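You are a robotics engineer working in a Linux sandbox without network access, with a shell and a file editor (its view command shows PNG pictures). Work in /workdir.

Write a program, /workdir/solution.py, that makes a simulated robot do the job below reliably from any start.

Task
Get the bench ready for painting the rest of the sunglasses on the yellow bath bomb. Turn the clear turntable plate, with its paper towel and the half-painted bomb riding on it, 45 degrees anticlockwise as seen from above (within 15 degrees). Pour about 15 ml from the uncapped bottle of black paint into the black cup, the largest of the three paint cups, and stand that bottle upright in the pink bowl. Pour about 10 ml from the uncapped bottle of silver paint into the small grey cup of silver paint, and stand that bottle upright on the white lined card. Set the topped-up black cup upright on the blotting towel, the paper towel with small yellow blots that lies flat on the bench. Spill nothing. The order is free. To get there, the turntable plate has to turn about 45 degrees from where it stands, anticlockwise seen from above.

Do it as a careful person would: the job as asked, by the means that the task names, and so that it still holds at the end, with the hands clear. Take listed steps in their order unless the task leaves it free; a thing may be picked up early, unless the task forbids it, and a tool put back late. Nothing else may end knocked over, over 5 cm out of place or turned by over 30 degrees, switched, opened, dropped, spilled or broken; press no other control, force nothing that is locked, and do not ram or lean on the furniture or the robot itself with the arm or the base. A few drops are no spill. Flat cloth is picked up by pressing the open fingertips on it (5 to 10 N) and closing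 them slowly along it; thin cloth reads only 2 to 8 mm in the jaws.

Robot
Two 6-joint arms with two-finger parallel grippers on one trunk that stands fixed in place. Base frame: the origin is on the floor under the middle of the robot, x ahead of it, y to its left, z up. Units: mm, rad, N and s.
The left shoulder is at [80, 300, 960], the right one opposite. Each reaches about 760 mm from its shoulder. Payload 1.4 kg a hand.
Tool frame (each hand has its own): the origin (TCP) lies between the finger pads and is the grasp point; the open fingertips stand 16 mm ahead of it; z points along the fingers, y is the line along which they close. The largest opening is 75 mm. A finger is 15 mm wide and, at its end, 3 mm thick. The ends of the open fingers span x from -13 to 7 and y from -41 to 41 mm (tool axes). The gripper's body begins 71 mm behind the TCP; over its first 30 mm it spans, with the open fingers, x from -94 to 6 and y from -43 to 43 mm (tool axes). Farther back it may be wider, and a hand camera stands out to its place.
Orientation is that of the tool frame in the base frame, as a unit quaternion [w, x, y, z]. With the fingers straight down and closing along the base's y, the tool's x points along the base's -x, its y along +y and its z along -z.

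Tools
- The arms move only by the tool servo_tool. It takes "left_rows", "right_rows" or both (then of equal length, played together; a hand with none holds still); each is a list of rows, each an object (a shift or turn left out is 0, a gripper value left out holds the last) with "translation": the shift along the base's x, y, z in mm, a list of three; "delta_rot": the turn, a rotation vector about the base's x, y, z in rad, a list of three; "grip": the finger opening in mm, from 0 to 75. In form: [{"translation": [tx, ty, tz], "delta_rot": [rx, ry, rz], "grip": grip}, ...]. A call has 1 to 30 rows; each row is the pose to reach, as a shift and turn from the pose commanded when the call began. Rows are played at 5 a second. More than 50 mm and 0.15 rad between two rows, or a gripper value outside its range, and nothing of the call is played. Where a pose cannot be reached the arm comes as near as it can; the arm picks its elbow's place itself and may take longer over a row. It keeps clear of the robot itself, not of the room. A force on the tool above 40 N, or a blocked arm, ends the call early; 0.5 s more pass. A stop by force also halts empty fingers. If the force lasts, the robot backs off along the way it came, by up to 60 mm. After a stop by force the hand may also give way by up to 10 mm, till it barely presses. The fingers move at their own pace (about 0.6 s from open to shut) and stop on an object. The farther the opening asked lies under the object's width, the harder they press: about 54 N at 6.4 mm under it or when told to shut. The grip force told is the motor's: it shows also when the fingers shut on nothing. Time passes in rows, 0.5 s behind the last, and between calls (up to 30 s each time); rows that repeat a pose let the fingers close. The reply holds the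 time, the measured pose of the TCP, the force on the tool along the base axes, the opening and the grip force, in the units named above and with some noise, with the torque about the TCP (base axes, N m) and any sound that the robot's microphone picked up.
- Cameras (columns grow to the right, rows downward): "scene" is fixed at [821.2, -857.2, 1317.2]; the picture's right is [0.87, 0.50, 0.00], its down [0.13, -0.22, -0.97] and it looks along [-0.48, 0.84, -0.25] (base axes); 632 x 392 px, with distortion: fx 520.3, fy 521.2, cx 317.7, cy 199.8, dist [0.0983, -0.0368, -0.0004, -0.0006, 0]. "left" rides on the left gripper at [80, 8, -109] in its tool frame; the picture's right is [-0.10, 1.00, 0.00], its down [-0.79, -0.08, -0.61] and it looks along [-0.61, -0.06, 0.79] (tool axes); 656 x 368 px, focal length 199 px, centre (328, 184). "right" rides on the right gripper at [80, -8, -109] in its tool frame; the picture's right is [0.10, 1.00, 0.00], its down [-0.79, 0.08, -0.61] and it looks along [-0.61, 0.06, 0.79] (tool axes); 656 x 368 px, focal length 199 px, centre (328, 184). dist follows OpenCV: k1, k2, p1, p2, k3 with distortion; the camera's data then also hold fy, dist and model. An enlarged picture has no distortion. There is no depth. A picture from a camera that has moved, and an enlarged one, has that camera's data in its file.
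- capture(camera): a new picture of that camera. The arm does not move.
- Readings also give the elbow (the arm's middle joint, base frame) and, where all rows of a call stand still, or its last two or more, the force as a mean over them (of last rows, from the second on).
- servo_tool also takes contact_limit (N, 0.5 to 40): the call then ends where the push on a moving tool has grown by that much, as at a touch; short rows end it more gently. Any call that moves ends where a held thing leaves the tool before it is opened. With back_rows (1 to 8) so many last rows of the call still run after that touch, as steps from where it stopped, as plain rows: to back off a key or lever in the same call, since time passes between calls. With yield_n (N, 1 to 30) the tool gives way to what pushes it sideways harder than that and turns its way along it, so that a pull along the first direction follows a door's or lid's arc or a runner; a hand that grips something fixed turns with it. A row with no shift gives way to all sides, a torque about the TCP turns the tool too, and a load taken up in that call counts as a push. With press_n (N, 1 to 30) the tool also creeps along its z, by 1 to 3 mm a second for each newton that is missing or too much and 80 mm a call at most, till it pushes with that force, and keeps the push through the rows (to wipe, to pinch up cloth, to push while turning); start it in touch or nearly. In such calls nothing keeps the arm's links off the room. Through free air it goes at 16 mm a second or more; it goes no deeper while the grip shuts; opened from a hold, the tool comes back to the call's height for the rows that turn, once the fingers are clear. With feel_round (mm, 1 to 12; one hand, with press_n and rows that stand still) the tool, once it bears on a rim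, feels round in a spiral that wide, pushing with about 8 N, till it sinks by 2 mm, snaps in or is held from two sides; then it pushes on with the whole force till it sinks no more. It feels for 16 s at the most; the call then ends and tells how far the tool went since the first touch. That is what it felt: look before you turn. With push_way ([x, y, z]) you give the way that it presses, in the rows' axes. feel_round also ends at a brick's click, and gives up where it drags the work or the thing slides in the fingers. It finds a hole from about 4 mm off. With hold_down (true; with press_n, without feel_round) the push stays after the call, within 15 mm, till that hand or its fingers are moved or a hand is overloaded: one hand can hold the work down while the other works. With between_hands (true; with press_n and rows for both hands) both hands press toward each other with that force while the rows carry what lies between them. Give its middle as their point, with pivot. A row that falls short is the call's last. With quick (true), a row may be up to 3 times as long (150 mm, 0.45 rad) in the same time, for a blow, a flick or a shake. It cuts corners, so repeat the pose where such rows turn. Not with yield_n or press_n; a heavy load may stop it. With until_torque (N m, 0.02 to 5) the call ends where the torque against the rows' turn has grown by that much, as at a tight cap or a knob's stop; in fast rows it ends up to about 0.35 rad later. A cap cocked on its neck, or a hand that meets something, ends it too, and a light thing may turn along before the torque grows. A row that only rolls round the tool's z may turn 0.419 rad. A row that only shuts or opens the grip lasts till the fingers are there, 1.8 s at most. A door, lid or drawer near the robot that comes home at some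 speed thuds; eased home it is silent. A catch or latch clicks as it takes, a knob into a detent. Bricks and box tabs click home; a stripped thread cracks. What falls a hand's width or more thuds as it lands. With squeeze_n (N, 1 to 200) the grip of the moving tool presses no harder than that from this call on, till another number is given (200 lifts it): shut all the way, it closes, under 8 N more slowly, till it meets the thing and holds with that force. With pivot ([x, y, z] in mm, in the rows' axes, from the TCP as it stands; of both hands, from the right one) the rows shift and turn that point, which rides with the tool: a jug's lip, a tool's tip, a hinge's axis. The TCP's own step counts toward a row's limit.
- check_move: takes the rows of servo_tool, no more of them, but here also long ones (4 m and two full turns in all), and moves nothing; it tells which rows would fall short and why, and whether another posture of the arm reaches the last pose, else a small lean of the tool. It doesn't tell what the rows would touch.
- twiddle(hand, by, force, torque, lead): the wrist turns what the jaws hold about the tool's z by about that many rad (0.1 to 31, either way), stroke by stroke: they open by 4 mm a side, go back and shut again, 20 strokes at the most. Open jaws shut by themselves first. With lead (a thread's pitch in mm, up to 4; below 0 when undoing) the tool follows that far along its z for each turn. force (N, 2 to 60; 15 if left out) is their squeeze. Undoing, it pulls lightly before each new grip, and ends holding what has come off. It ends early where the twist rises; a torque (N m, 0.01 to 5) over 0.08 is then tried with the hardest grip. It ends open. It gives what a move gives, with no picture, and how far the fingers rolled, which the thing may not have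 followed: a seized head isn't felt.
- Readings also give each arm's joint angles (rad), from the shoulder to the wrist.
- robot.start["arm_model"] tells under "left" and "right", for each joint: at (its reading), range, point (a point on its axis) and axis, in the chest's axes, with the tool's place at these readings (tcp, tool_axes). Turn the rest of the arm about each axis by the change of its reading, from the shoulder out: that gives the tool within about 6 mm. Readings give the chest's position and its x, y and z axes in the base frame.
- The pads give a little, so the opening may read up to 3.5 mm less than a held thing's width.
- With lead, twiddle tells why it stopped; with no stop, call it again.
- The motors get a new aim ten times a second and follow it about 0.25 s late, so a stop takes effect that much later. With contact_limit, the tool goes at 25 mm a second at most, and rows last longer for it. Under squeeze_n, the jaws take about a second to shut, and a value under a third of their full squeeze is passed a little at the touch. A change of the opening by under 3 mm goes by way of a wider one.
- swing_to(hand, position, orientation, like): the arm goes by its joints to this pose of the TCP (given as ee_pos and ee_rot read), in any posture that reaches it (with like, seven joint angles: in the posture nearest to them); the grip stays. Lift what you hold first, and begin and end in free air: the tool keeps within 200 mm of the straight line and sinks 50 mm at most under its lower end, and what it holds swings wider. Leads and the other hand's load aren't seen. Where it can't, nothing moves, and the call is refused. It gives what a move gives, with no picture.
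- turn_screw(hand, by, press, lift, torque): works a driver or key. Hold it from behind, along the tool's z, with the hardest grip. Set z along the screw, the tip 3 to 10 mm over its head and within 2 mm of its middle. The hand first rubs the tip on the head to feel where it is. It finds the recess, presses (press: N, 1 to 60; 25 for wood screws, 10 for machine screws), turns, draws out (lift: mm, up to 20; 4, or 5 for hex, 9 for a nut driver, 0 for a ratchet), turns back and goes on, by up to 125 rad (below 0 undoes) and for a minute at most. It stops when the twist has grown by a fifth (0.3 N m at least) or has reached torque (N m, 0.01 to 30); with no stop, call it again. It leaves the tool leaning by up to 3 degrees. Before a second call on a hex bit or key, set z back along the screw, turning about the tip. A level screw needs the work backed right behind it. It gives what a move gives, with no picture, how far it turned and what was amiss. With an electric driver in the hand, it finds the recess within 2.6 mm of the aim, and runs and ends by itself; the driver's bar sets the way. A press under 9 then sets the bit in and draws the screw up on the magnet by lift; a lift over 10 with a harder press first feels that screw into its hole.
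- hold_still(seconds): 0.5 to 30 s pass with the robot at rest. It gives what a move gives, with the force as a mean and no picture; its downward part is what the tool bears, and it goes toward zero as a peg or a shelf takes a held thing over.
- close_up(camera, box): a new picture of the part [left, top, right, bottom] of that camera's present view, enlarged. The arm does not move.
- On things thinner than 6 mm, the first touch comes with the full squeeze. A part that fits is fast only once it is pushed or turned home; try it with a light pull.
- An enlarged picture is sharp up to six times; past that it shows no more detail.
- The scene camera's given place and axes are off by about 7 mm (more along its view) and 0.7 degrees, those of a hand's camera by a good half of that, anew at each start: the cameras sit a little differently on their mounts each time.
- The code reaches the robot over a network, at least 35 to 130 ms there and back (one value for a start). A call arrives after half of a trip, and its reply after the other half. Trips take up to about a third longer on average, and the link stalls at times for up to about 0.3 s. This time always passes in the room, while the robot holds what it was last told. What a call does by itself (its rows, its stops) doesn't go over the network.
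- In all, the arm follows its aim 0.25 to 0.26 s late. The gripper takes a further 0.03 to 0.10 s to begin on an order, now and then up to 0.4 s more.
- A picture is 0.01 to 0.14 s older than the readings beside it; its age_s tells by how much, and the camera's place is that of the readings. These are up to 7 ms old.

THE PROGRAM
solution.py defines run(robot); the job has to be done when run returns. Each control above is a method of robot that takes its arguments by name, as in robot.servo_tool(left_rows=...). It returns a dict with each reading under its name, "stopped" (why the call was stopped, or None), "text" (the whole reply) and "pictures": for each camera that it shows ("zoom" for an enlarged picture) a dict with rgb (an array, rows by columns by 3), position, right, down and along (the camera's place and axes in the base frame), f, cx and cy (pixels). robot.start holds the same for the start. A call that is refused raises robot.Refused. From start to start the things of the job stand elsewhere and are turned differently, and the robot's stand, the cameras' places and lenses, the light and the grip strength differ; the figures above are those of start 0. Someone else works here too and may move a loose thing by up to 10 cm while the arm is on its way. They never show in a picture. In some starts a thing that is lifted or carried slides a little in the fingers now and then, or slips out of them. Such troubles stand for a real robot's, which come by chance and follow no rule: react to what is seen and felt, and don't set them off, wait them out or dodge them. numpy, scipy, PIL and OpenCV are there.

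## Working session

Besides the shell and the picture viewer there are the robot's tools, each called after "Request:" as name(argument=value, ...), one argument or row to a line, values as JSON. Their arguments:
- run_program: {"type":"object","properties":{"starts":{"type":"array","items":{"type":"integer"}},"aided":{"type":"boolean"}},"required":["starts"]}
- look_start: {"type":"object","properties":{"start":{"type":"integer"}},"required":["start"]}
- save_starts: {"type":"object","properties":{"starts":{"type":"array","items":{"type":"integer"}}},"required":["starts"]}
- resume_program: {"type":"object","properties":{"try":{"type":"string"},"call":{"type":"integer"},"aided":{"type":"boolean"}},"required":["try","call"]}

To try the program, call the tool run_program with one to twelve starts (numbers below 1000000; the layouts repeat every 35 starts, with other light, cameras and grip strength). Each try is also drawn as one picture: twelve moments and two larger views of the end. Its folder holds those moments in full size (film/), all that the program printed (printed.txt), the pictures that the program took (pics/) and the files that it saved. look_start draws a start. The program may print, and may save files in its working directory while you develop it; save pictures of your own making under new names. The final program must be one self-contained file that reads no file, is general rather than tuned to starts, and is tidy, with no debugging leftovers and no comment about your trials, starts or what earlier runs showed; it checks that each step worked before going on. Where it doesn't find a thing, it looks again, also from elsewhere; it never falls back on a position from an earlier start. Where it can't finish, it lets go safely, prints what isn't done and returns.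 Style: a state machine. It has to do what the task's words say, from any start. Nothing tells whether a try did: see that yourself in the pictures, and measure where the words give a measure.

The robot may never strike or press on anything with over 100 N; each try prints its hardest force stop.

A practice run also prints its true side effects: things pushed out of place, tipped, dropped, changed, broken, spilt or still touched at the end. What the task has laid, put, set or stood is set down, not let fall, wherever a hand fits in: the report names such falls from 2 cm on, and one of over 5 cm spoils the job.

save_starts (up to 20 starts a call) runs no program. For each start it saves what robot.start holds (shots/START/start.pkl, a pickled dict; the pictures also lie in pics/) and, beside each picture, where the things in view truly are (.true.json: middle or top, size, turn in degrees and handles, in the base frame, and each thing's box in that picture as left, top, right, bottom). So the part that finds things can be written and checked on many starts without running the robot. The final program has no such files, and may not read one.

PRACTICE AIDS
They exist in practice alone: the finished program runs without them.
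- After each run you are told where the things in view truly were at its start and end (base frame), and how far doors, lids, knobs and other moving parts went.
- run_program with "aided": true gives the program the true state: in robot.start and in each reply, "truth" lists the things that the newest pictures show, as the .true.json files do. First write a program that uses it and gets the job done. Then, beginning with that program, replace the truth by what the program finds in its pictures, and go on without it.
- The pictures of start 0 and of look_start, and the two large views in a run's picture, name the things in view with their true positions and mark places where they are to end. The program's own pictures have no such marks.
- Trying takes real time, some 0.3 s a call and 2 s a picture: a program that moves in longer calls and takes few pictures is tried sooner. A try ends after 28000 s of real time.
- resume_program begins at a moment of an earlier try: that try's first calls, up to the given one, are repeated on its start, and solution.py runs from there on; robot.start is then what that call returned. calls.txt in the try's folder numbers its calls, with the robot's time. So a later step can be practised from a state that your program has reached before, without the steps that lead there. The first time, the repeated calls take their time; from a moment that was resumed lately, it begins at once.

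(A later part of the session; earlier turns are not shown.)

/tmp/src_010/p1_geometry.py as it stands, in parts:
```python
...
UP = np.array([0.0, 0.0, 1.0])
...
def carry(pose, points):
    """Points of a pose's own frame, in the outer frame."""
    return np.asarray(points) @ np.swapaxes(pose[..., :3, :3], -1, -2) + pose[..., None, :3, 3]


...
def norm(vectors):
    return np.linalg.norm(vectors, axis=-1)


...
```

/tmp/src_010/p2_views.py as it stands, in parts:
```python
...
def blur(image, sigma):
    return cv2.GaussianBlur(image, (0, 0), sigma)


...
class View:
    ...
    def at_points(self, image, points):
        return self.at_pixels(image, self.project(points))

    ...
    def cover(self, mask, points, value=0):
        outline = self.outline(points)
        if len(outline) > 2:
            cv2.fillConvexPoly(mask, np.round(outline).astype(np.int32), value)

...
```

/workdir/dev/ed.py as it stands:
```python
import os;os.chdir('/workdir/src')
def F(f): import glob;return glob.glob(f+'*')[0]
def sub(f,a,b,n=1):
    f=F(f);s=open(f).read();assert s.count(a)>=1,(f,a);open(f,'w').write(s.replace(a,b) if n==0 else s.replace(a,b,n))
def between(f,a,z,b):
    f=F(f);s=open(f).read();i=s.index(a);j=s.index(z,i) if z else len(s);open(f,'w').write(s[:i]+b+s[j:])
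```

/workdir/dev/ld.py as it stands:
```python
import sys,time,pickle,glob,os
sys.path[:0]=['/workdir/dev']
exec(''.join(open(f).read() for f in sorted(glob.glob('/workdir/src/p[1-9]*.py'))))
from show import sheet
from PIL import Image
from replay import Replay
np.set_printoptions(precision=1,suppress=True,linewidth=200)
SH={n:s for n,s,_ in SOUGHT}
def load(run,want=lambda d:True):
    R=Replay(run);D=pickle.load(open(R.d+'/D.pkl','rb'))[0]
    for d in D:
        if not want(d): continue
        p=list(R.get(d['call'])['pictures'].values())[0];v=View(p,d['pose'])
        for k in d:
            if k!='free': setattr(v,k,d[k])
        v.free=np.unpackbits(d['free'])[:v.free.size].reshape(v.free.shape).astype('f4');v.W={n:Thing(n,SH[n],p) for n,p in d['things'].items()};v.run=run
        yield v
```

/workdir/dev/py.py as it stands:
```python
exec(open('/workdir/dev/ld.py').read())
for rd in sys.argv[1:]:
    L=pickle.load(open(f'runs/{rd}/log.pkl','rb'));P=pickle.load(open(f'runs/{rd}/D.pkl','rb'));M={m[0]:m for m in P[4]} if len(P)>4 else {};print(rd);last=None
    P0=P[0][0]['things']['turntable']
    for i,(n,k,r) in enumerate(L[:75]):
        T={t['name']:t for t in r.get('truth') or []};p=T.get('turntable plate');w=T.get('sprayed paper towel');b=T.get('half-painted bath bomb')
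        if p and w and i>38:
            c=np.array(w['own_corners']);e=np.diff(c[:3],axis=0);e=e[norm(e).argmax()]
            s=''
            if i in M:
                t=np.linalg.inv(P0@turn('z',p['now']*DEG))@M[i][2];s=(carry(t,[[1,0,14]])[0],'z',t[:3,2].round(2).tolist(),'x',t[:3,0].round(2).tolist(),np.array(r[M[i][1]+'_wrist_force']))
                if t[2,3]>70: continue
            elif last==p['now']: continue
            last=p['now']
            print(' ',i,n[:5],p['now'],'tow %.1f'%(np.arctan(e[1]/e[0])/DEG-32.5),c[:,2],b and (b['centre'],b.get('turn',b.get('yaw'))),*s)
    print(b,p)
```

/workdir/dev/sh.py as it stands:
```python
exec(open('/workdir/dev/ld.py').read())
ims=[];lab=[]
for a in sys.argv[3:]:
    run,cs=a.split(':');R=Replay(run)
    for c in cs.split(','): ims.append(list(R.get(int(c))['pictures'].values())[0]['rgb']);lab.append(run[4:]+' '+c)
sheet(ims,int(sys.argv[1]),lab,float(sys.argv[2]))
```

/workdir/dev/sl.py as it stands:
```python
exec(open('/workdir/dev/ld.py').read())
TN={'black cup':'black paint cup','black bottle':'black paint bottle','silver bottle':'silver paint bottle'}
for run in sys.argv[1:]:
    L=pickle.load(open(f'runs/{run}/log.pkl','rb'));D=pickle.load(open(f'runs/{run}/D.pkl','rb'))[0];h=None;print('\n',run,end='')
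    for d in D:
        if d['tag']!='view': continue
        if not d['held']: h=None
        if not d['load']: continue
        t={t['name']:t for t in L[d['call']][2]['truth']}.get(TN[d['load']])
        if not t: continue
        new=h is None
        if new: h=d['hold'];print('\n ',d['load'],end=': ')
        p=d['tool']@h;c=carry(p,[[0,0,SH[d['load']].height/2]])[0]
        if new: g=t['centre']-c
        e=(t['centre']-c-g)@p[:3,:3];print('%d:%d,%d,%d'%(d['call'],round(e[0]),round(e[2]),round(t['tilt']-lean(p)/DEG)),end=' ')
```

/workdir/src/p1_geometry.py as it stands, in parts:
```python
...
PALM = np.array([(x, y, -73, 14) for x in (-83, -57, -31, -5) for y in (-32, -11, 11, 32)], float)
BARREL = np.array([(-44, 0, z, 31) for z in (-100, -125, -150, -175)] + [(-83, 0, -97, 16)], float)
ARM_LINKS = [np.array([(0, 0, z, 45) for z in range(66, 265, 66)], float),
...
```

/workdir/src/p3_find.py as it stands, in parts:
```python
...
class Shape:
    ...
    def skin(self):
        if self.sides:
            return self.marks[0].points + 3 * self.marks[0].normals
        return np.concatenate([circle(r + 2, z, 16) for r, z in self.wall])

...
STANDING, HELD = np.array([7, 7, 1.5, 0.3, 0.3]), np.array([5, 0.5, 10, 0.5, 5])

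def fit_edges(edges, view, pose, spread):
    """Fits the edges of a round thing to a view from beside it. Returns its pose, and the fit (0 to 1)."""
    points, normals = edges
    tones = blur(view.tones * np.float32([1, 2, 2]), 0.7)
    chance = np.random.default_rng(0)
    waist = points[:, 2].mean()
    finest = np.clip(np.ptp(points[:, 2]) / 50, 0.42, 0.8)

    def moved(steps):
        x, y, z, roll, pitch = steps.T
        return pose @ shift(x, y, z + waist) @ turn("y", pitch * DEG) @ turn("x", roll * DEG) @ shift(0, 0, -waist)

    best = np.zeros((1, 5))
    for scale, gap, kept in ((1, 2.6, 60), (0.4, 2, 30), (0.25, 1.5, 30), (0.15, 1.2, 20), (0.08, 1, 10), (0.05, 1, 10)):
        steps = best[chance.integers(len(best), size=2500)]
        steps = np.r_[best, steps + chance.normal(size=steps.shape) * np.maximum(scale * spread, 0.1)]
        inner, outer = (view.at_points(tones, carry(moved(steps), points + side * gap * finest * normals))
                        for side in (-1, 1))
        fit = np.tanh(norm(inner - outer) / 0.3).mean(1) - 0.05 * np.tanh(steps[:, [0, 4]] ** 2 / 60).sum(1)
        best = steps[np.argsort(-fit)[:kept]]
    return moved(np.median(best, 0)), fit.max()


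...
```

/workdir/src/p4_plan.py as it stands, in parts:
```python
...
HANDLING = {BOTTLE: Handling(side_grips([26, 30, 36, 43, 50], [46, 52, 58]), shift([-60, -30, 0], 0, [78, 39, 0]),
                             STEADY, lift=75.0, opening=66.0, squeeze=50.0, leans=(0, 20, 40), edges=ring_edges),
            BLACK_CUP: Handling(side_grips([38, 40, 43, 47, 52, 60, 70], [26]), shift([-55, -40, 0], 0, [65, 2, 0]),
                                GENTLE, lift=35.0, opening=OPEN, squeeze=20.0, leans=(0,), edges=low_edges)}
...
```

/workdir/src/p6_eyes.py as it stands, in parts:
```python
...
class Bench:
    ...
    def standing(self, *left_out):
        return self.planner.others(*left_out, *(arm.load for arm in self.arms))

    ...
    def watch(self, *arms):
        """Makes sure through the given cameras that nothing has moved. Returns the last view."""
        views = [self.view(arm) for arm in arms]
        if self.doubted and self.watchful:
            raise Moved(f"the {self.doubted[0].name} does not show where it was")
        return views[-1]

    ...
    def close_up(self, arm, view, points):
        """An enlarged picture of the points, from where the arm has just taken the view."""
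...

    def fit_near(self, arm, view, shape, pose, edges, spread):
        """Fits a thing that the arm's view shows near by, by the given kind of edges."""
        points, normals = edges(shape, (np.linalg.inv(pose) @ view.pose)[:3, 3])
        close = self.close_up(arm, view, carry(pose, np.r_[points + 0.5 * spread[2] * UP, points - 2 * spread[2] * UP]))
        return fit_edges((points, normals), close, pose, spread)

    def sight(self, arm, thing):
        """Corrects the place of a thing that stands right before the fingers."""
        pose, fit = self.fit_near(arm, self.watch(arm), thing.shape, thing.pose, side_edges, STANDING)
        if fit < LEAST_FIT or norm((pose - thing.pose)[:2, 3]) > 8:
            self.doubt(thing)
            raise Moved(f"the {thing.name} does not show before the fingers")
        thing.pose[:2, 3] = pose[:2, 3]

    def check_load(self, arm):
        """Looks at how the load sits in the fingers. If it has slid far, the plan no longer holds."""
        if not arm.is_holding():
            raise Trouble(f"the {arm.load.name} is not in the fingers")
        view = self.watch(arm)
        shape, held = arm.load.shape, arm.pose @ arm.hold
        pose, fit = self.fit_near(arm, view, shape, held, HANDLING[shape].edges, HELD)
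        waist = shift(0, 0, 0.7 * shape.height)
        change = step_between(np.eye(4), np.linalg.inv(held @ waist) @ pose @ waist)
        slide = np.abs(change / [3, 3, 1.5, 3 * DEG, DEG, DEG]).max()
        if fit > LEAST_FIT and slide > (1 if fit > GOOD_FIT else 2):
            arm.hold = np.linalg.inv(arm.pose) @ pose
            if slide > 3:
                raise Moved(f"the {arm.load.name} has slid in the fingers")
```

```bash
cd /workdir && grep -m2 -B4 "INSPECTED turntable" runs/011_start9/trace.txt | cut -c1-120; python3 - <<'E'
import pickle,numpy as np
L=pickle.load(open('runs/011_start9/log.pkl','rb'))
for i in (47,51,55,57):
    T={t['name']:t for t in L[i][2]['truth']};print(i,T['sprayed paper towel'])
A={}
for l in L[:70]:
    for t in l[2].get('truth') or []: A[t['name']]=t
for n,t in A.items():
    if np.hypot(t['centre'][0]-772,t['centre'][1]+29)<260: print(n,t['centre'],t.get('size'))
E
ls runs/011_start9/film; python3 dev/py.py 011_start5 010_start10 011_start2 010_start1 | grep servo | cut -c1-150
```

```text
63 104.6   went left [ 456.4   70.  1050.5] [-0.44, 0.36, -0.38, -0.58, -0.39, -0.48]
64 104.6 view left True [ 1.7 -2.2  0.2 -0.  -0.3 -0.1] {'silver bottle': 0.24}
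64 104.6   search [767.3 -17.3] 60.00 0.61
65 104.6   refine [769.3 -19.6] 60.64 0.68
65 104.6 INSPECTED turntable [769.3 -19.6 900. ] 60.64 TRUE [774.0, -30.0, 916.0] 45.9
--
90 153.1   went right [ 531.5 -166.1 1082.5] [0.24, 0.49, -0.63, -0.53, 0.18, 0.22]
91 153.1 view right True [-0.7  0.4  1.6  0.2 -0.3  0.1] 
91 153.1   search [767.3 -21.3] 60.00 0.60
92 153.1   refine [767.5 -20.7] 60.34 0.68
92 153.1 INSPECTED turntable [767.5 -20.7 900. ] 60.34 TRUE [774.0, -30.0, 916.0] 45.8
47 {'name': 'sprayed paper towel', 'centre': [762.0, -32.0, 918.0], 'corners': [[872.0, -43.0, 918.0], [798.0, 73.0, 919.0], [652.0, -21.0, 915.0], [726.0, -136.0, 915.0]], 'top_z': 919.0, 'own_corners': [[652.0, -21.0, 915.0], [726.0, -136.0, 915.0], [872.0, -43.0, 918.0], [798.0, 73.0, 919.0]], 'lies_open': 1.0}
51 {'name': 'sprayed paper towel', 'centre': [765.0, -35.0, 918.0], 'corners': [[873.0, -15.0, 918.0], [770.0, 75.0, 919.0], [656.0, -56.0, 915.0], [760.0, -145.0, 914.0]], 'top_z': 919.0, 'own_corners': [[656.0, -56.0, 915.0], [760.0, -145.0, 914.0], [873.0, -15.0, 918.0], [770.0, 75.0, 919.0]], 'lies_open': 1.0}
55 {'name': 'sprayed paper towel', 'centre': [766.0, -37.0, 919.0], 'corners': [[869.0, 4.0, 918.0], [750.0, 73.0, 919.0], [665.0, -78.0, 923.0], [782.0, -146.0, 915.0]], 'top_z': 928.0, 'own_corners': [[665.0, -78.0, 923.0], [782.0, -146.0, 915.0], [869.0, 4.0, 918.0], [750.0, 73.0, 919.0]], 'lies_open': 1.0}
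57 {'name': 'sprayed paper towel', 'centre': [766.0, -37.0, 920.0], 'corners': [[869.0, 4.0, 918.0], [750.0, 73.0, 919.0], [674.0, -81.0, 937.0], [781.0, -146.0, 914.0]], 'top_z': 937.0, 'own_corners': [[675.0, -82.0, 928.0], [781.0, -146.0, 914.0], [869.0, 4.0, 918.0], [750.0, 73.0, 919.0]], 'lies_open': 1.0}
turntable plate [774.0, -30.0, 916.0] None
silver paint cup [539.0, -68.0, 914.0] [55.0, 53.0, 27.0]
blotting paper towel [719.0, 149.0, 900.0] None
mint green paintbrush [637.0, 55.0, 904.0] [166.0, 7.0, 7.0]
half-painted bath bomb [768.0, -32.0, 936.0] [68.0, 68.0, 34.0]
sprayed paper towel [766.0, -37.0, 918.0] None
turntable [774.0, -30.0, 905.0] [126.0, 126.0, 10.0]
brown paint cup [822.0, 183.0, 914.0] [54.0, 53.0, 27.0]
purple paintbrush [945.0, 75.0, 904.0] [166.0, 7.0, 7.0]
pink paintbrush [985.0, 85.0, 904.0] [166.0, 7.0, 7.0]
00_0s.png
01_38s.png
02_92s.png
03_126s.png
04_201s.png
05_271s.png
06_369s.png
07_468s.png
08_565s.png
09_613s.png
10_701s.png
11_746s.png
  40 servo 0.0 tow -0.0 [915. 915. 918. 919.] ([766.0, -28.0, 936.0], -90.0) [-50.3  91.5  53.8] z [0.84, -0.11, -0.54] x [-0.13, -0.99, 0.0] [0.5 1.1
  41 servo 0.0 tow -0.0 [915. 915. 918. 919.] ([766.0, -28.0, 936.0], -90.0) [-48.9  93.1  46.7] z [0.84, -0.1, -0.53] x [-0.13, -0.99, -0.0] [0.  1.1
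  42 servo 0.0 tow -0.0 [915. 915. 918. 919.] ([766.0, -28.0, 936.0], -90.0) [-49.6  91.1  37.5] z [0.84, -0.12, -0.53] x [-0.13, -0.99, 0.0] [-0.6 -0
  43 servo 0.0 tow -0.0 [915. 915. 918. 919.] ([766.0, -28.0, 936.0], -90.0) [-50.6  91.8  25.7] z [0.84, -0.11, -0.53] x [-0.13, -0.99, 0.0] [-2.4 -0
  45 servo 0.0 tow -0.0 [915. 915. 918. 919.] ([766.0, -28.0, 936.0], -90.0) [-49.7  90.6  15.7] z [0.84, -0.11, -0.53] x [-0.13, -0.99, -0.0] [-0.3 -
  46 servo 3.2 tow 3.1 [915. 915. 918. 919.] ([766.0, -29.0, 936.0], -87.0) [-45.   86.5  12.1] z [0.83, -0.15, -0.53] x [-0.18, -0.98, -0.01] [-3.3 -
  47 servo 8.0 tow 6.9 [915. 914. 918. 919.] ([766.0, -29.0, 936.0], -83.0) [-45.7  83.4   4.3] z [0.81, -0.23, -0.54] x [-0.27, -0.96, 0.0] [ 6.5  4.
  48 servo 13.0 tow 11.8 [915. 914. 918. 919.] ([766.0, -30.0, 936.0], -79.0) [-44.7  84.9  10.4] z [0.79, -0.29, -0.54] x [-0.35, -0.94, -0.0] [ 5.6 
  49 servo 18.1 tow 16.0 [915. 914. 918. 919.] ([766.0, -30.0, 936.0], -75.0) [-43.8  85.2  12.5] z [0.76, -0.37, -0.53] x [-0.43, -0.9, 0.0] [ 5.7  3
  50 servo 24.5 tow 16.0 [917. 913. 918. 919.] ([766.0, -30.0, 936.0], -75.0) [-43.7  86.2  11.7] z [0.71, -0.45, -0.54] x [-0.53, -0.85, 0.0] [ 5.9  
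  51 servo 30.6 tow 22.2 [917. 913. 918. 919.] ([767.0, -31.0, 936.0], -69.0) [-42.9  85.   13.5] z [0.66, -0.52, -0.54] x [-0.62, -0.79, -0.0] [ 5.8 
  52 servo 41.2 tow 30.6 [916. 912. 918. 919.] ([767.0, -31.0, 936.0], -61.0) [-37.7  85.9  18.3] z [0.56, -0.64, -0.52] x [-0.75, -0.66, 0.0] [ 5.4  
  53 servo 46.4 tow 35.7 [918. 912. 918. 919.] ([767.0, -32.0, 936.0], -56.0) [-36.8  85.9  19.4] z [0.5, -0.69, -0.52] x [-0.81, -0.59, 0.0] [ 5.7  3
  54 servo 52.5 tow 42.1 [916. 912. 918. 919.] ([768.0, -32.0, 936.0], -50.0) [-40.2  85.7  17.3] z [0.42, -0.74, -0.52] x [-0.87, -0.5, 0.0] [ 5.4  3
  56 servo 52.5 tow 42.1 [917. 912. 918. 919.] ([768.0, -32.0, 936.0], -50.0) [-37.5  96.1  14.7] z [0.43, -0.73, -0.53] x [-0.86, -0.5, 0.0] [ 5.7  2
  57 servo 52.5 tow 42.1 [917. 912. 918. 919.] ([768.0, -32.0, 936.0], -50.0) [-38.2  97.4  23.5] z [0.42, -0.73, -0.53] x [-0.87, -0.5, 0.0] [ 0.2  0
  40 servo 0.0 tow -0.0 [915. 915. 918. 919.] ([816.0, 22.0, 936.0], -90.0) [-49.2  91.2  51.1] z [0.64, -0.63, -0.44] x [-0.76, -0.6, -0.24] [-0.2  0
  41 servo 0.0 tow -0.0 [915. 915. 918. 919.] ([816.0, 22.0, 936.0], -90.0) [-50.1  90.2  47.6] z [0.64, -0.63, -0.44] x [-0.76, -0.6, -0.24] [2.6 0.7
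  42 servo 0.0 tow -0.0 [915. 915. 918. 919.] ([816.0, 22.0, 936.0], -90.0) [-49.5  89.6  35.9] z [0.64, -0.63, -0.44] x [-0.76, -0.6, -0.24] [ 0.7 -0
  43 servo 0.0 tow -0.0 [915. 915. 918. 919.] ([816.0, 22.0, 936.0], -90.0) [-49.5  91.3  26.3] z [0.63, -0.64, -0.43] x [-0.76, -0.6, -0.23] [ 5.  -1
  45 servo 0.0 tow -0.0 [915. 915. 918. 919.] ([816.0, 22.0, 936.0], -90.0) [-51.2  91.8  18.7] z [0.63, -0.64, -0.44] x [-0.77, -0.6, -0.23] [ 1.1 -1
  46 servo 0.0 tow -0.0 [915. 915. 918. 919.] ([816.0, 22.0, 936.0], -90.0) [-49.9  90.9  19.2] z [0.64, -0.63, -0.43] x [-0.76, -0.61, -0.23] [-6.6  
  47 servo 0.0 tow -0.0 [915. 915. 918. 919.] ([816.0, 22.0, 936.0], -90.0) [-51.   90.5  15.3] z [0.63, -0.64, -0.44] x [-0.77, -0.6, -0.23] [-7.   2
  48 servo 1.3 tow 1.2 [915. 915. 918. 919.] ([816.0, 21.0, 936.0], -89.0) [-46.9  88.2  14.1] z [0.62, -0.65, -0.44] x [-0.77, -0.59, -0.23] [-8.1  2
  49 servo 11.0 tow 10.9 [915. 914. 918. 919.] ([817.0, 20.0, 936.0], -80.0) [-38.1  86.6  15.2] z [0.5, -0.75, -0.44] x [-0.86, -0.44, -0.24] [-8.4  
  50 servo 15.2 tow 10.9 [916. 914. 918. 919.] ([817.0, 20.0, 936.0], -80.0) [-41.3  85.7  12.5] z [0.45, -0.78, -0.44] x [-0.89, -0.38, -0.23] [ 3.2 
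  51 servo 17.0 tow 12.0 [916. 914. 918. 919.] ([817.0, 20.0, 936.0], -79.0) [-47.   84.3  12.1] z [0.42, -0.79, -0.45] x [-0.91, -0.35, -0.23] [-7.1 
  52 servo 24.7 tow 12.0 [921. 912. 918. 919.] ([817.0, 20.0, 936.0], -79.0) [-49.4  83.5  12.3] z [0.31, -0.84, -0.44] x [-0.95, -0.22, -0.23] [-7.3 
  53 servo 36.2 tow 22.4 [923. 912. 918. 919.] ([817.0, 19.0, 936.0], -69.0) [-39.8  84.8  17.5] z [0.14, -0.89, -0.43] x [-0.97, -0.03, -0.23] [-8.3 
  54 servo 39.3 tow 25.3 [924. 912. 918. 919.] ([817.0, 19.0, 936.0], -66.0) [-43.5  84.8  16.6] z [0.09, -0.9, -0.44] x [-0.97, 0.01, -0.23] [-2.   1
  55 servo 43.9 tow 30.2 [923. 912. 918. 919.] ([817.0, 19.0, 936.0], -62.0) [-42.4  84.5  15.9] z [0.01, -0.9, -0.43] x [-0.97, 0.1, -0.23] [-7.6  4.
  56 servo 46.1 tow 32.6 [927. 912. 918. 919.] ([817.0, 18.0, 936.0], -60.0) [-43.2  83.9  17.9] z [-0.02, -0.9, -0.44] x [-0.96, 0.13, -0.23] [-8.1  
  57 servo 49.3 tow 35.5 [925. 912. 918. 919.] ([817.0, 18.0, 936.0], -57.0) [-44.2  85.   16. ] z [-0.07, -0.9, -0.43] x [-0.96, 0.18, -0.23] [-7.1  
  59 servo 50.0 tow 36.4 [917. 912. 918. 919.] ([817.0, 18.0, 936.0], -56.0) [-42.7  87.5   6.4] z [-0.08, -0.89, -0.45] x [-0.95, 0.2, -0.23] [ 5.9 -
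  60 servo 50.0 tow 36.4 [917. 912. 918. 919.] ([817.0, 18.0, 936.0], -56.0) [-41.9  91.6   8. ] z [-0.07, -0.89, -0.45] x [-0.95, 0.2, -0.23] [ 7.9 -
  61 servo 50.0 tow 36.4 [917. 912. 918. 919.] ([817.0, 18.0, 936.0], -56.0) [-40.3  94.6  13.9] z [-0.08, -0.89, -0.44] x [-0.95, 0.2, -0.23] [ 8.2 -
  62 servo 50.0 tow 36.4 [917. 912. 918. 919.] ([817.0, 18.0, 936.0], -56.0) [-41.8  95.   23.5] z [-0.08, -0.89, -0.44] x [-0.95, 0.2, -0.23] [ 0.7  
  40 servo 0.0 tow -0.0 [915. 915. 918. 919.] ([766.0, -28.0, 936.0], -90.0) [-49.6  90.2  55.6] z [0.92, -0.12, -0.38] x [-0.3, -0.83, -0.46] [-0.5  
  41 servo 0.0 tow -0.0 [915. 915. 918. 919.] ([766.0, -28.0, 936.0], -90.0) [-50.1  90.1  45.4] z [0.92, -0.12, -0.38] x [-0.3, -0.83, -0.46] [0.5 0.
  42 servo 0.0 tow -0.0 [915. 915. 918. 919.] ([766.0, -28.0, 936.0], -90.0) [-50.1  91.1  35.2] z [0.92, -0.12, -0.37] x [-0.3, -0.83, -0.46] [ 1.8 -
  43 servo 0.0 tow -0.0 [915. 915. 918. 919.] ([766.0, -28.0, 936.0], -90.0) [-49.9  92.3  27. ] z [0.92, -0.12, -0.37] x [-0.29, -0.83, -0.47] [ 0.8 
  45 servo 0.0 tow -0.0 [915. 915. 918. 919.] ([766.0, -28.0, 936.0], -90.0) [-50.4  91.7  19.9] z [0.92, -0.12, -0.38] x [-0.3, -0.84, -0.46] [3.7 1.
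  46 servo 0.0 tow -0.0 [915. 915. 918. 919.] ([766.0, -28.0, 936.0], -90.0) [-49.8  90.4  18. ] z [0.92, -0.12, -0.37] x [-0.3, -0.83, -0.46] [-0.4 -
  47 servo 0.0 tow -0.0 [915. 915. 918. 919.] ([766.0, -28.0, 936.0], -90.0) [-50.1  90.5  14. ] z [0.92, -0.13, -0.38] x [-0.3, -0.83, -0.46] [0.  0.
  48 servo 0.0 tow -0.0 [915. 915. 918. 919.] ([766.0, -28.0, 936.0], -90.0) [-49.6  82.7  14.7] z [0.92, -0.12, -0.37] x [-0.3, -0.83, -0.46] [-3.6 -
  49 servo 1.2 tow 0.7 [915. 914. 918. 919.] ([766.0, -28.0, 936.0], -89.0) [-53.6  80.5   6.3] z [0.91, -0.13, -0.38] x [-0.32, -0.83, -0.47] [ 5.6  
  50 servo 5.9 tow 2.8 [915. 914. 918. 919.] ([766.0, -29.0, 936.0], -87.0) [-55.9  77.9   6.7] z [0.9, -0.21, -0.39] x [-0.39, -0.8, -0.46] [ 5.6  4.
  51 servo 10.7 tow 7.8 [915. 914. 918. 919.] ([766.0, -29.0, 936.0], -83.0) [-57.   77.5   8.1] z [0.87, -0.29, -0.4] x [-0.46, -0.76, -0.46] [ 5.7  
  52 servo 15.1 tow 11.8 [915. 914. 918. 919.] ([766.0, -29.0, 936.0], -79.0) [-57.3  78.6  10.1] z [0.85, -0.35, -0.38] x [-0.51, -0.73, -0.46] [ 4.6
  53 servo 22.3 tow 18.3 [916. 914. 918. 919.] ([767.0, -30.0, 936.0], -73.0) [-57.2  78.7  10.6] z [0.8, -0.45, -0.39] x [-0.6, -0.65, -0.47] [ 5.1  
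  54 servo 27.4 tow 21.7 [916. 914. 918. 919.] ([767.0, -30.0, 936.0], -70.0) [-57.4  77.4  11.4] z [0.76, -0.53, -0.38] x [-0.65, -0.6, -0.46] [ 5.6 
  55 servo 34.0 tow 28.6 [916. 914. 918. 919.] ([767.0, -31.0, 936.0], -64.0) [-57.6  76.7  12.9] z [0.69, -0.61, -0.38] x [-0.72, -0.52, -0.46] [ 4.7
  56 servo 50.5 tow 44.5 [916. 914. 918. 919.] ([768.0, -32.0, 936.0], -48.0) [-42.4  82.9  24.5] z [0.49, -0.8, -0.36] x [-0.83, -0.31, -0.46] [ 4.6 
  58 servo 50.5 tow 44.5 [916. 914. 918. 919.] ([768.0, -32.0, 936.0], -48.0) [-40.6  87.1  28.7] z [0.5, -0.8, -0.34] x [-0.83, -0.32, -0.47] [ 5.3  
  59 servo 50.5 tow 44.5 [916. 914. 918. 919.] ([768.0, -32.0, 936.0], -48.0) [-41.3  94.6  16.4] z [0.49, -0.79, -0.37] x [-0.84, -0.3, -0.46] [ 4.2 
  60 servo 50.5 tow 44.5 [916. 914. 918. 919.] ([768.0, -32.0, 936.0], -48.0) [-41.3  95.2  25.7] z [0.49, -0.79, -0.37] x [-0.83, -0.3, -0.47] [ 1.2 
  40 servo 0.0 tow -0.0 [915. 915. 918. 919.] ([766.0, -428.0, 936.0], -90.0) [-51.7  93.8  58.7] z [0.4, -0.68, -0.62] x [-0.87, -0.5, -0.0] [-0.2  0
  41 servo 0.0 tow -0.0 [915. 915. 918. 919.] ([766.0, -428.0, 936.0], -90.0) [-52.8  91.8  49.1] z [0.39, -0.68, -0.62] x [-0.87, -0.5, 0.0] [-1.   0
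  42 servo 0.0 tow -0.0 [915. 915. 918. 919.] ([766.0, -428.0, 936.0], -90.0) [-51.3  91.   39.5] z [0.39, -0.68, -0.62] x [-0.87, -0.5, 0.0] [ 0.  -0
  43 servo 0.0 tow -0.0 [915. 915. 918. 919.] ([766.0, -428.0, 936.0], -90.0) [-48.  91.  26.] z [0.4, -0.68, -0.62] x [-0.86, -0.5, 0.0] [-0.1  0.2  
  45 servo 0.0 tow -0.0 [915. 915. 918. 919.] ([766.0, -428.0, 936.0], -90.0) [-49.6  92.   21.1] z [0.4, -0.68, -0.61] x [-0.86, -0.5, 0.0] [-0.8 -0.
  46 servo 0.0 tow -0.0 [915. 915. 918. 919.] ([766.0, -428.0, 936.0], -90.0) [-50.4  91.1  12.5] z [0.39, -0.68, -0.62] x [-0.87, -0.5, 0.0] [0.9 0.3
  47 servo 0.0 tow -0.0 [915. 915. 918. 919.] ([766.0, -428.0, 936.0], -90.0) [-51.5  90.7  13.4] z [0.39, -0.68, -0.62] x [-0.87, -0.5, -0.0] [-3.  -
  48 servo 2.7 tow 2.7 [915. 915. 918. 919.] ([766.0, -429.0, 936.0], -87.0) [-46.2  84.1  16.7] z [0.36, -0.7, -0.61] x [-0.89, -0.46, 0.0] [-6.1  1.
  49 servo 7.4 tow 7.3 [915. 915. 918. 919.] ([766.0, -429.0, 936.0], -83.0) [-50.3  80.4   8.7] z [0.29, -0.73, -0.62] x [-0.93, -0.38, 0.01] [ 5.2  
  50 servo 9.6 tow 7.6 [915. 914. 918. 919.] ([766.0, -429.0, 936.0], -83.0) [-53.2  78.8  11.3] z [0.28, -0.73, -0.62] x [-0.94, -0.35, -0.01] [ 7.4 
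  51 servo 17.3 tow 14.6 [915. 914. 918. 919.] ([767.0, -430.0, 936.0], -76.0) [-53.5  78.8  13. ] z [0.17, -0.77, -0.62] x [-0.98, -0.22, 0.0] [ 6.4 
  52 servo 22.9 tow 20.2 [915. 914. 918. 919.] ([767.0, -430.0, 936.0], -71.0) [-55.2  78.5  11.8] z [0.09, -0.78, -0.62] x [-0.99, -0.12, 0.0] [ 3.7 
  53 servo 27.5 tow 25.0 [915. 914. 918. 919.] ([767.0, -431.0, 936.0], -66.0) [-57.5  78.   11.7] z [0.03, -0.78, -0.62] x [-1.0, -0.05, 0.01] [-1.1 
  54 servo 34.2 tow 31.5 [916. 914. 918. 919.] ([767.0, -431.0, 936.0], -60.0) [-56.6  80.6  13.7] z [-0.06, -0.78, -0.63] x [-1.0, 0.07, 0.0] [-6.5  
  55 servo 42.5 tow 40.1 [915. 914. 918. 919.] ([768.0, -432.0, 936.0], -52.0) [-55.5  81.8  13.5] z [-0.18, -0.76, -0.62] x [-0.98, 0.22, 0.0] [-7.4 
  57 servo 42.9 tow 40.0 [915. 914. 918. 919.] ([768.0, -432.0, 936.0], -52.0) [-52.   82.   13.2] z [-0.17, -0.77, -0.61] x [-0.98, 0.22, 0.0] [ 7.  
  58 servo 42.8 tow 40.0 [915. 914. 918. 919.] ([768.0, -432.0, 936.0], -52.0) [-52.7  85.8  24.9] z [-0.17, -0.78, -0.6] x [-0.98, 0.22, -0.01] [ 5.6
  59 servo 42.8 tow 40.0 [915. 914. 918. 919.] ([768.0, -432.0, 936.0], -52.0) [-53.   87.4  27.1] z [-0.17, -0.77, -0.61] x [-0.98, 0.22, -0.0] [-1.1
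```

```bash
cd /workdir && python3 dev/py.py 007_start17 007_start18 007_start2 008_start0 008_start1 008_start10 009_start0 009_start1 009_start10 2>&1 | grep -v "^{" | grep -v " 0.0 tow" | cut -c1-170; grep -n "arc" runs/00[789]_start[02]/solution.py | grep -v "arcs\|arctan\|arccos\|search"
```

```text
007_start17
Traceback (most recent call last):
  File "/workdir/dev/py.py", line 4, in <module>
    P0=P[0][0]['things']['turntable']
       ~~~~~~~^^^^^^^^^^
TypeError: tuple indices must be integers or slices, not str
runs/008_start0/solution.py:1525:        arc = pushing_pose(plate, np.linspace(-PLATE_RUN_UP, angle, 31), orientation)
runs/008_start0/solution.py:1527:        bench.go(arm, arm.solve(shift(0, 0, 50) @ arc[0]))
runs/008_start0/solution.py:1529:        arm.move(shift(0, 0, 5) @ arc[0])
runs/008_start0/solution.py:1532:            arm.settle(arc[k])
runs/008_start0/solution.py:1533:            arm.follow(arm.solve(arc[k:k + 11]), GENTLE, keep_lead=True)
runs/008_start0/solution.py:1534:        arm.move(arc[-5], shift(0, 0, 50) @ arc[-5], keep_lead=True)
runs/009_start0/solution.py:1540:        arc = pushing_pose(plate, np.linspace(-PLATE_RUN_UP, angle, 31), orientation)
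runs/009_start0/solution.py:1542:        bench.go(arm, arm.solve(shift(0, 0, 50) @ arc[0]))
runs/009_start0/solution.py:1544:        arm.move(shift(0, 0, 5) @ arc[0])
runs/009_start0/solution.py:1547:            arm.settle(arc[k])
runs/009_start0/solution.py:1548:            arm.follow(arm.solve(arc[k:k + 11]), GENTLE, keep_lead=True)
runs/009_start0/solution.py:1549:        arm.move(arc[-5], shift(0, 0, 50) @ arc[-5], keep_lead=True)
```

```bash
cd /workdir && python3 dev/sh.py 2 1 011_start9:40,45,58,65
```

```text
(no output)
```

View /workdir/v/a.png

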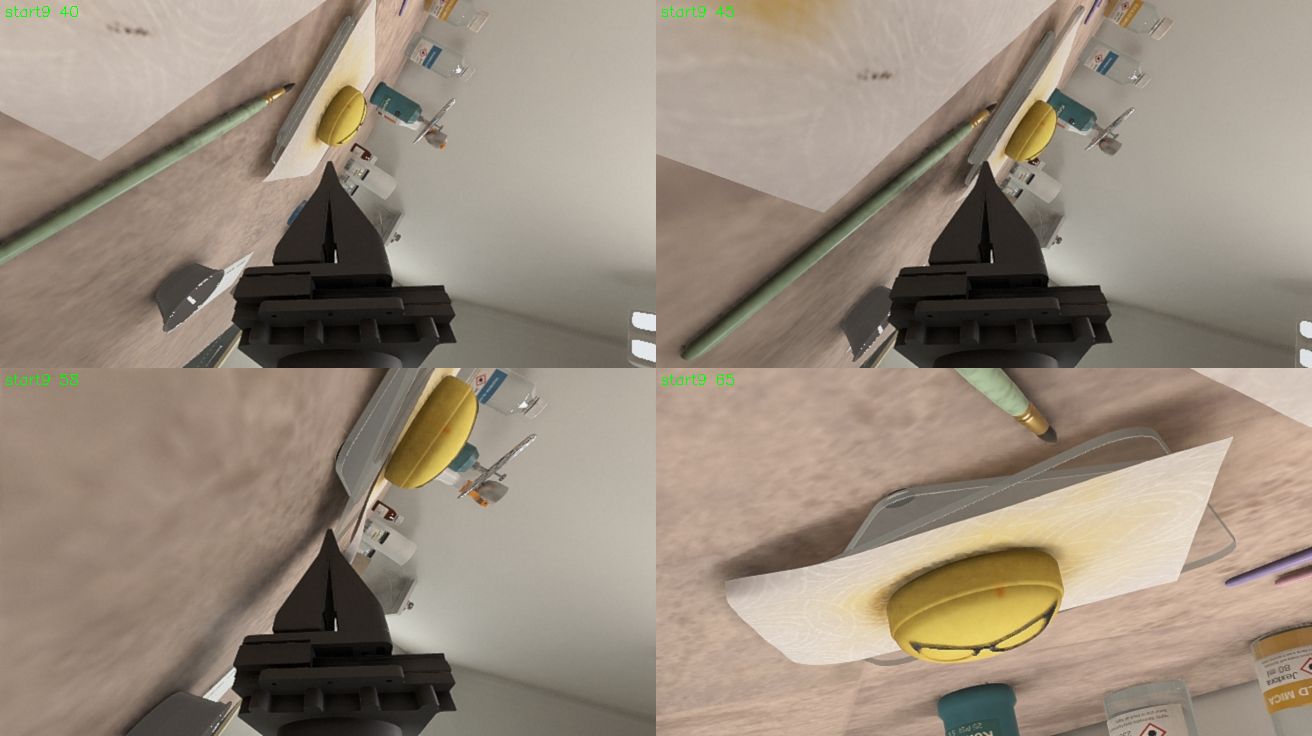

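```bash
cd /workdir && cat > dev/py2.py <<'E'
import sys,pickle,numpy as np,glob
for rd in sorted(sum((glob.glob('runs/'+a) for a in sys.argv[1:]),[])):
    try: L=pickle.load(open(f'{rd}/log.pkl','rb'))
    except Exception as e: print(rd,'no log');continue
    last=None;o=[];ck=0
    for i,(n,k,r) in enumerate(L[:300]):
        T={t['name']:t for t in r.get('truth') or []};p=T.get('turntable plate');w=T.get('sprayed paper towel');b=T.get('half-painted bath bomb')
        dt=r.get('clock',ck)-ck;ck+=dt
        if p and w:
            c=np.array(w['own_corners']);e=c[3]-c[2];a=np.degrees(np.arctan2(e[1],e[0]))-122.5
            if last is not None and abs(last-p['now'])>.3: o.append('%.0f/%.0f(%.1fs)'%(p['now'],p['now']-a,dt))
            last=p['now']
    print(rd[5:],' '.join(o))
E
python3 dev/py2.py '00[6789]*' '01*'
```

```text
006_start0 
007_start17 
007_start18 
007_start2 
runs/008_start0 no log
008_start1 
008_start10 
009_start0 12/0(2.8s) 14/-0(1.2s) 31/0(2.3s) 54/1(2.2s)
009_start1 1/0(2.4s) 2/1(1.4s) 6/4(0.9s) 20/5(2.4s) 22/7(1.5s) 23/6(0.9s) 24/7(1.0s) 44/7(2.1s) 46/9(2.2s) 46/9(0.9s) 47/8(1.0s) 56/11(1.7s) 61/12(1.8s) 62/12(1.0s) 69/20(1.8s) 63/20(2.1s)
009_start10 5/0(2.1s) 8/0(0.9s) 22/3(2.2s) 24/3(1.4s) 24/3(1.0s) 25/4(1.0s) 70/363(2.8s)
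010_start0 2/0(1.6s) 9/0(1.6s) 15/1(1.5s) 23/8(1.6s) 27/8(1.5s) 33/8(1.6s) 38/9(1.5s) 43/9(1.6s) 46/10(1.5s) 49/12(1.6s)
010_start1 3/0(1.6s) 7/-0(1.5s) 10/2(1.6s) 17/2(1.5s) 23/2(1.6s) 28/3(1.6s) 34/2(1.5s) 42/2(1.6s) 43/3(1.8s)
010_start10 1/0(1.6s) 11/0(1.6s) 15/4(1.5s) 17/5(1.6s) 25/13(1.6s) 36/14(1.6s) 39/14(1.5s) 44/14(1.6s) 46/14(1.6s) 49/14(1.6s) 50/14(2.0s)
010_start21 4/0(1.5s) 11/-0(1.6s) 17/-0(1.6s) 22/5(1.5s) 28/7(1.6s) 33/7(1.6s) 39/7(1.6s) 44/7(1.5s) 48/7(1.6s)
010_start4 1/-0(1.6s) 8/-0(1.6s) 14/6(1.5s) 23/6(1.6s) 28/8(1.6s) 34/8(1.6s) 38/8(1.6s) 44/7(1.6s) 47/9(1.5s)
010_start8 2/2(1.6s) 6/2(1.5s) 14/2(1.6s) 21/2(1.6s) 28/2(1.6s) 35/2(1.5s) 42/1(1.6s) 43/1(1.6s)
011_start11 2/-0(1.5s) 9/0(1.6s) 16/0(1.6s) 21/0(1.6s) 26/5(1.6s) 32/7(1.6s) 36/7(1.6s) 40/7(1.6s) 43/10(1.6s) 46/10(1.6s)
011_start12 2/-0(1.6s) 9/2(1.6s) 13/6(1.6s) 17/8(1.7s) 25/8(1.6s) 35/7(1.6s) 43/8(1.6s) 49/8(1.7s) 51/8(2.0s)
011_start2 1/1(1.6s) 6/3(1.5s) 11/3(1.6s) 15/3(1.5s) 22/4(1.6s) 27/6(1.6s) 34/6(1.5s) 50/6(1.6s)
011_start26 0/0(1.6s) 4/2(1.5s) 9/2(1.6s) 16/8(1.5s) 22/8(1.6s) 28/8(1.5s) 36/8(1.6s) 43/8(1.5s) 44/8(1.6s)
011_start28 1/0(1.5s) 8/1(1.6s) 14/1(1.6s) 23/1(1.5s) 28/5(1.6s) 33/7(1.6s) 38/8(1.6s) 40/8(1.5s) 45/8(1.6s) 48/8(1.6s)
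011_start3 2/-0(1.7s) 14/0(1.6s) 18/4(1.6s) 26/8(1.6s) 31/8(1.7s) 36/8(1.6s) 43/8(1.6s) 48/8(1.6s)
011_start5 3/-0(1.6s) 8/1(1.6s) 13/1(1.6s) 18/2(1.7s) 24/8(1.6s) 31/8(1.6s) 41/11(1.6s) 46/11(1.6s) 52/10(1.6s)
011_start6 0/0(1.6s) 5/0(1.5s) 10/6(1.6s) 19/8(1.7s) 22/9(1.5s) 30/10(1.6s) 36/10(1.6s) 40/10(1.5s) 44/10(1.6s) 48/10(1.6s)
011_start7 5/-0(1.6s) 10/0(1.6s) 14/4(1.6s) 20/6(1.6s) 27/6(1.6s) 34/7(1.6s) 41/9(1.6s) 46/9(1.6s)
011_start9 4/-0(1.6s) 10/0(1.6s) 17/0(1.7s) 20/4(1.6s) 25/7(1.6s) 30/7(1.6s) 34/7(1.7s) 38/11(1.6s) 43/15(1.7s) 46/19(1.7s) 46/18(2.0s)
```

```bash
cd /workdir && cp -r src /tmp/src_011 && OMP_NUM_THREADS=1 python3 dev/sl.py 010_start21 | cut -c1-420; python3 - <<'E'
exec(open('/workdir/dev/ed.py').read())
sub('p1','BARREL = ','PALM_FACE = np.array([(x, y, -61.3) for x in (-94, 6) for y in (-43, 43)])\nBARREL = ')
between('p3','def fit_edges','    chance =','''def fit_edges(edges, view, pose, spread):
    """Fits the edges of a round thing to a view from beside it. Returns its pose, and the fit (0 to 1)."""
    seen = view.at_points(view.free, carry(pose, edges[0])[None])[0] > 0.99
    if seen.mean() < 0.3:
        return pose, 0.0
    points, normals = (values[seen] for values in edges)
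    tones = np.dstack([blur(view.tones * np.float32([1, 2, 2]), 0.7), view.free])
''')
sub('p3','''        fit = np.tanh(norm(inner - outer) / 0.3).mean(1) - 0.05''','''        contrast = norm(inner - outer) * (inner[..., 3] * outer[..., 3] > 0.99)
        fit = np.tanh(contrast / 0.3).mean(1) - 0.05''')
between('p6','    def fit_near','    def sight','''    def fit_near(self, arm, thing, pose, edges, spread):
        """Fits a thing that the arm's camera shows near by, by the given kind of edges."""
        view = self.watch(arm)
        points, normals = edges(thing.shape, (np.linalg.inv(pose) @ view.pose)[:3, 3])
        close = self.close_up(arm, view, carry(pose, np.r_[points + 0.5 * spread[2] * UP, points - 2 * spread[2] * UP]))
        close.free[:] = 1
        close.cover(close.free, carry(view.pose @ np.linalg.inv(arm.mount), PALM_FACE))
        for other in self.standing(thing):
            if other.shape.wall and norm(other.place - view.eye) < norm(carry(pose, points).mean(0) - view.eye):
                close.cover(close.free, carry(other.pose, other.shape.skin()))
        return fit_edges((points, normals), close, pose, spread)

''')
sub('p6','self.fit_near(arm, self.watch(arm), thing.shape, thing.pose,','self.fit_near(arm, thing, thing.pose,')
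between('p6','        view = self.watch(arm)\n        shape, held',None,'''        shape, held = arm.load.shape, arm.pose @ arm.hold
        pose, fit = self.fit_near(arm, arm.load, held, HANDLING[shape].edges, HELD)
''')
E
```

```text
 010_start21
  silver bottle: 112:0,0,0 113:0,0,0 117:0,0,0 120:3,1,0 123:2,2,0 128:3,4,0 137:2,4,0 140:3,2,0 143:2,2,0 148:3,4,0 157:2,4,0 160:2,2,-2 163:0,0,-6 168:-2,0,4 171:-3,0,-4 
  black bottle: 203:0,0,0 204:0,0,0 208:-1,1,0 211:0,2,0 214:-1,1,0 219:-2,3,0 228:-3,3,0 231:-1,2,0 234:-1,2,0 239:-3,3,0 249:-3,3,0 252:-1,0,-2 255:-2,1,-2 260:-3,2,-3 271:-4,1,-3 274:-5,-2,-4 277:-5,-3,-4 282:-4,-3,-4 291:-5,-3,-4 294:-4,-2,-4 297:-6,-2,-3 302:-5,-3,-4 311:-4,-3,-4 314:-5,-2,-5 317:-5,-2,-4 322:-6,-3,-4 331:-5,-3,-4 334:-5,-2,-4 337:-6,-3,-4 342:-5,-3,-4 352:-5,-3,-4 355:-6,-2,-7 358:-6,-2,-6 363:
```

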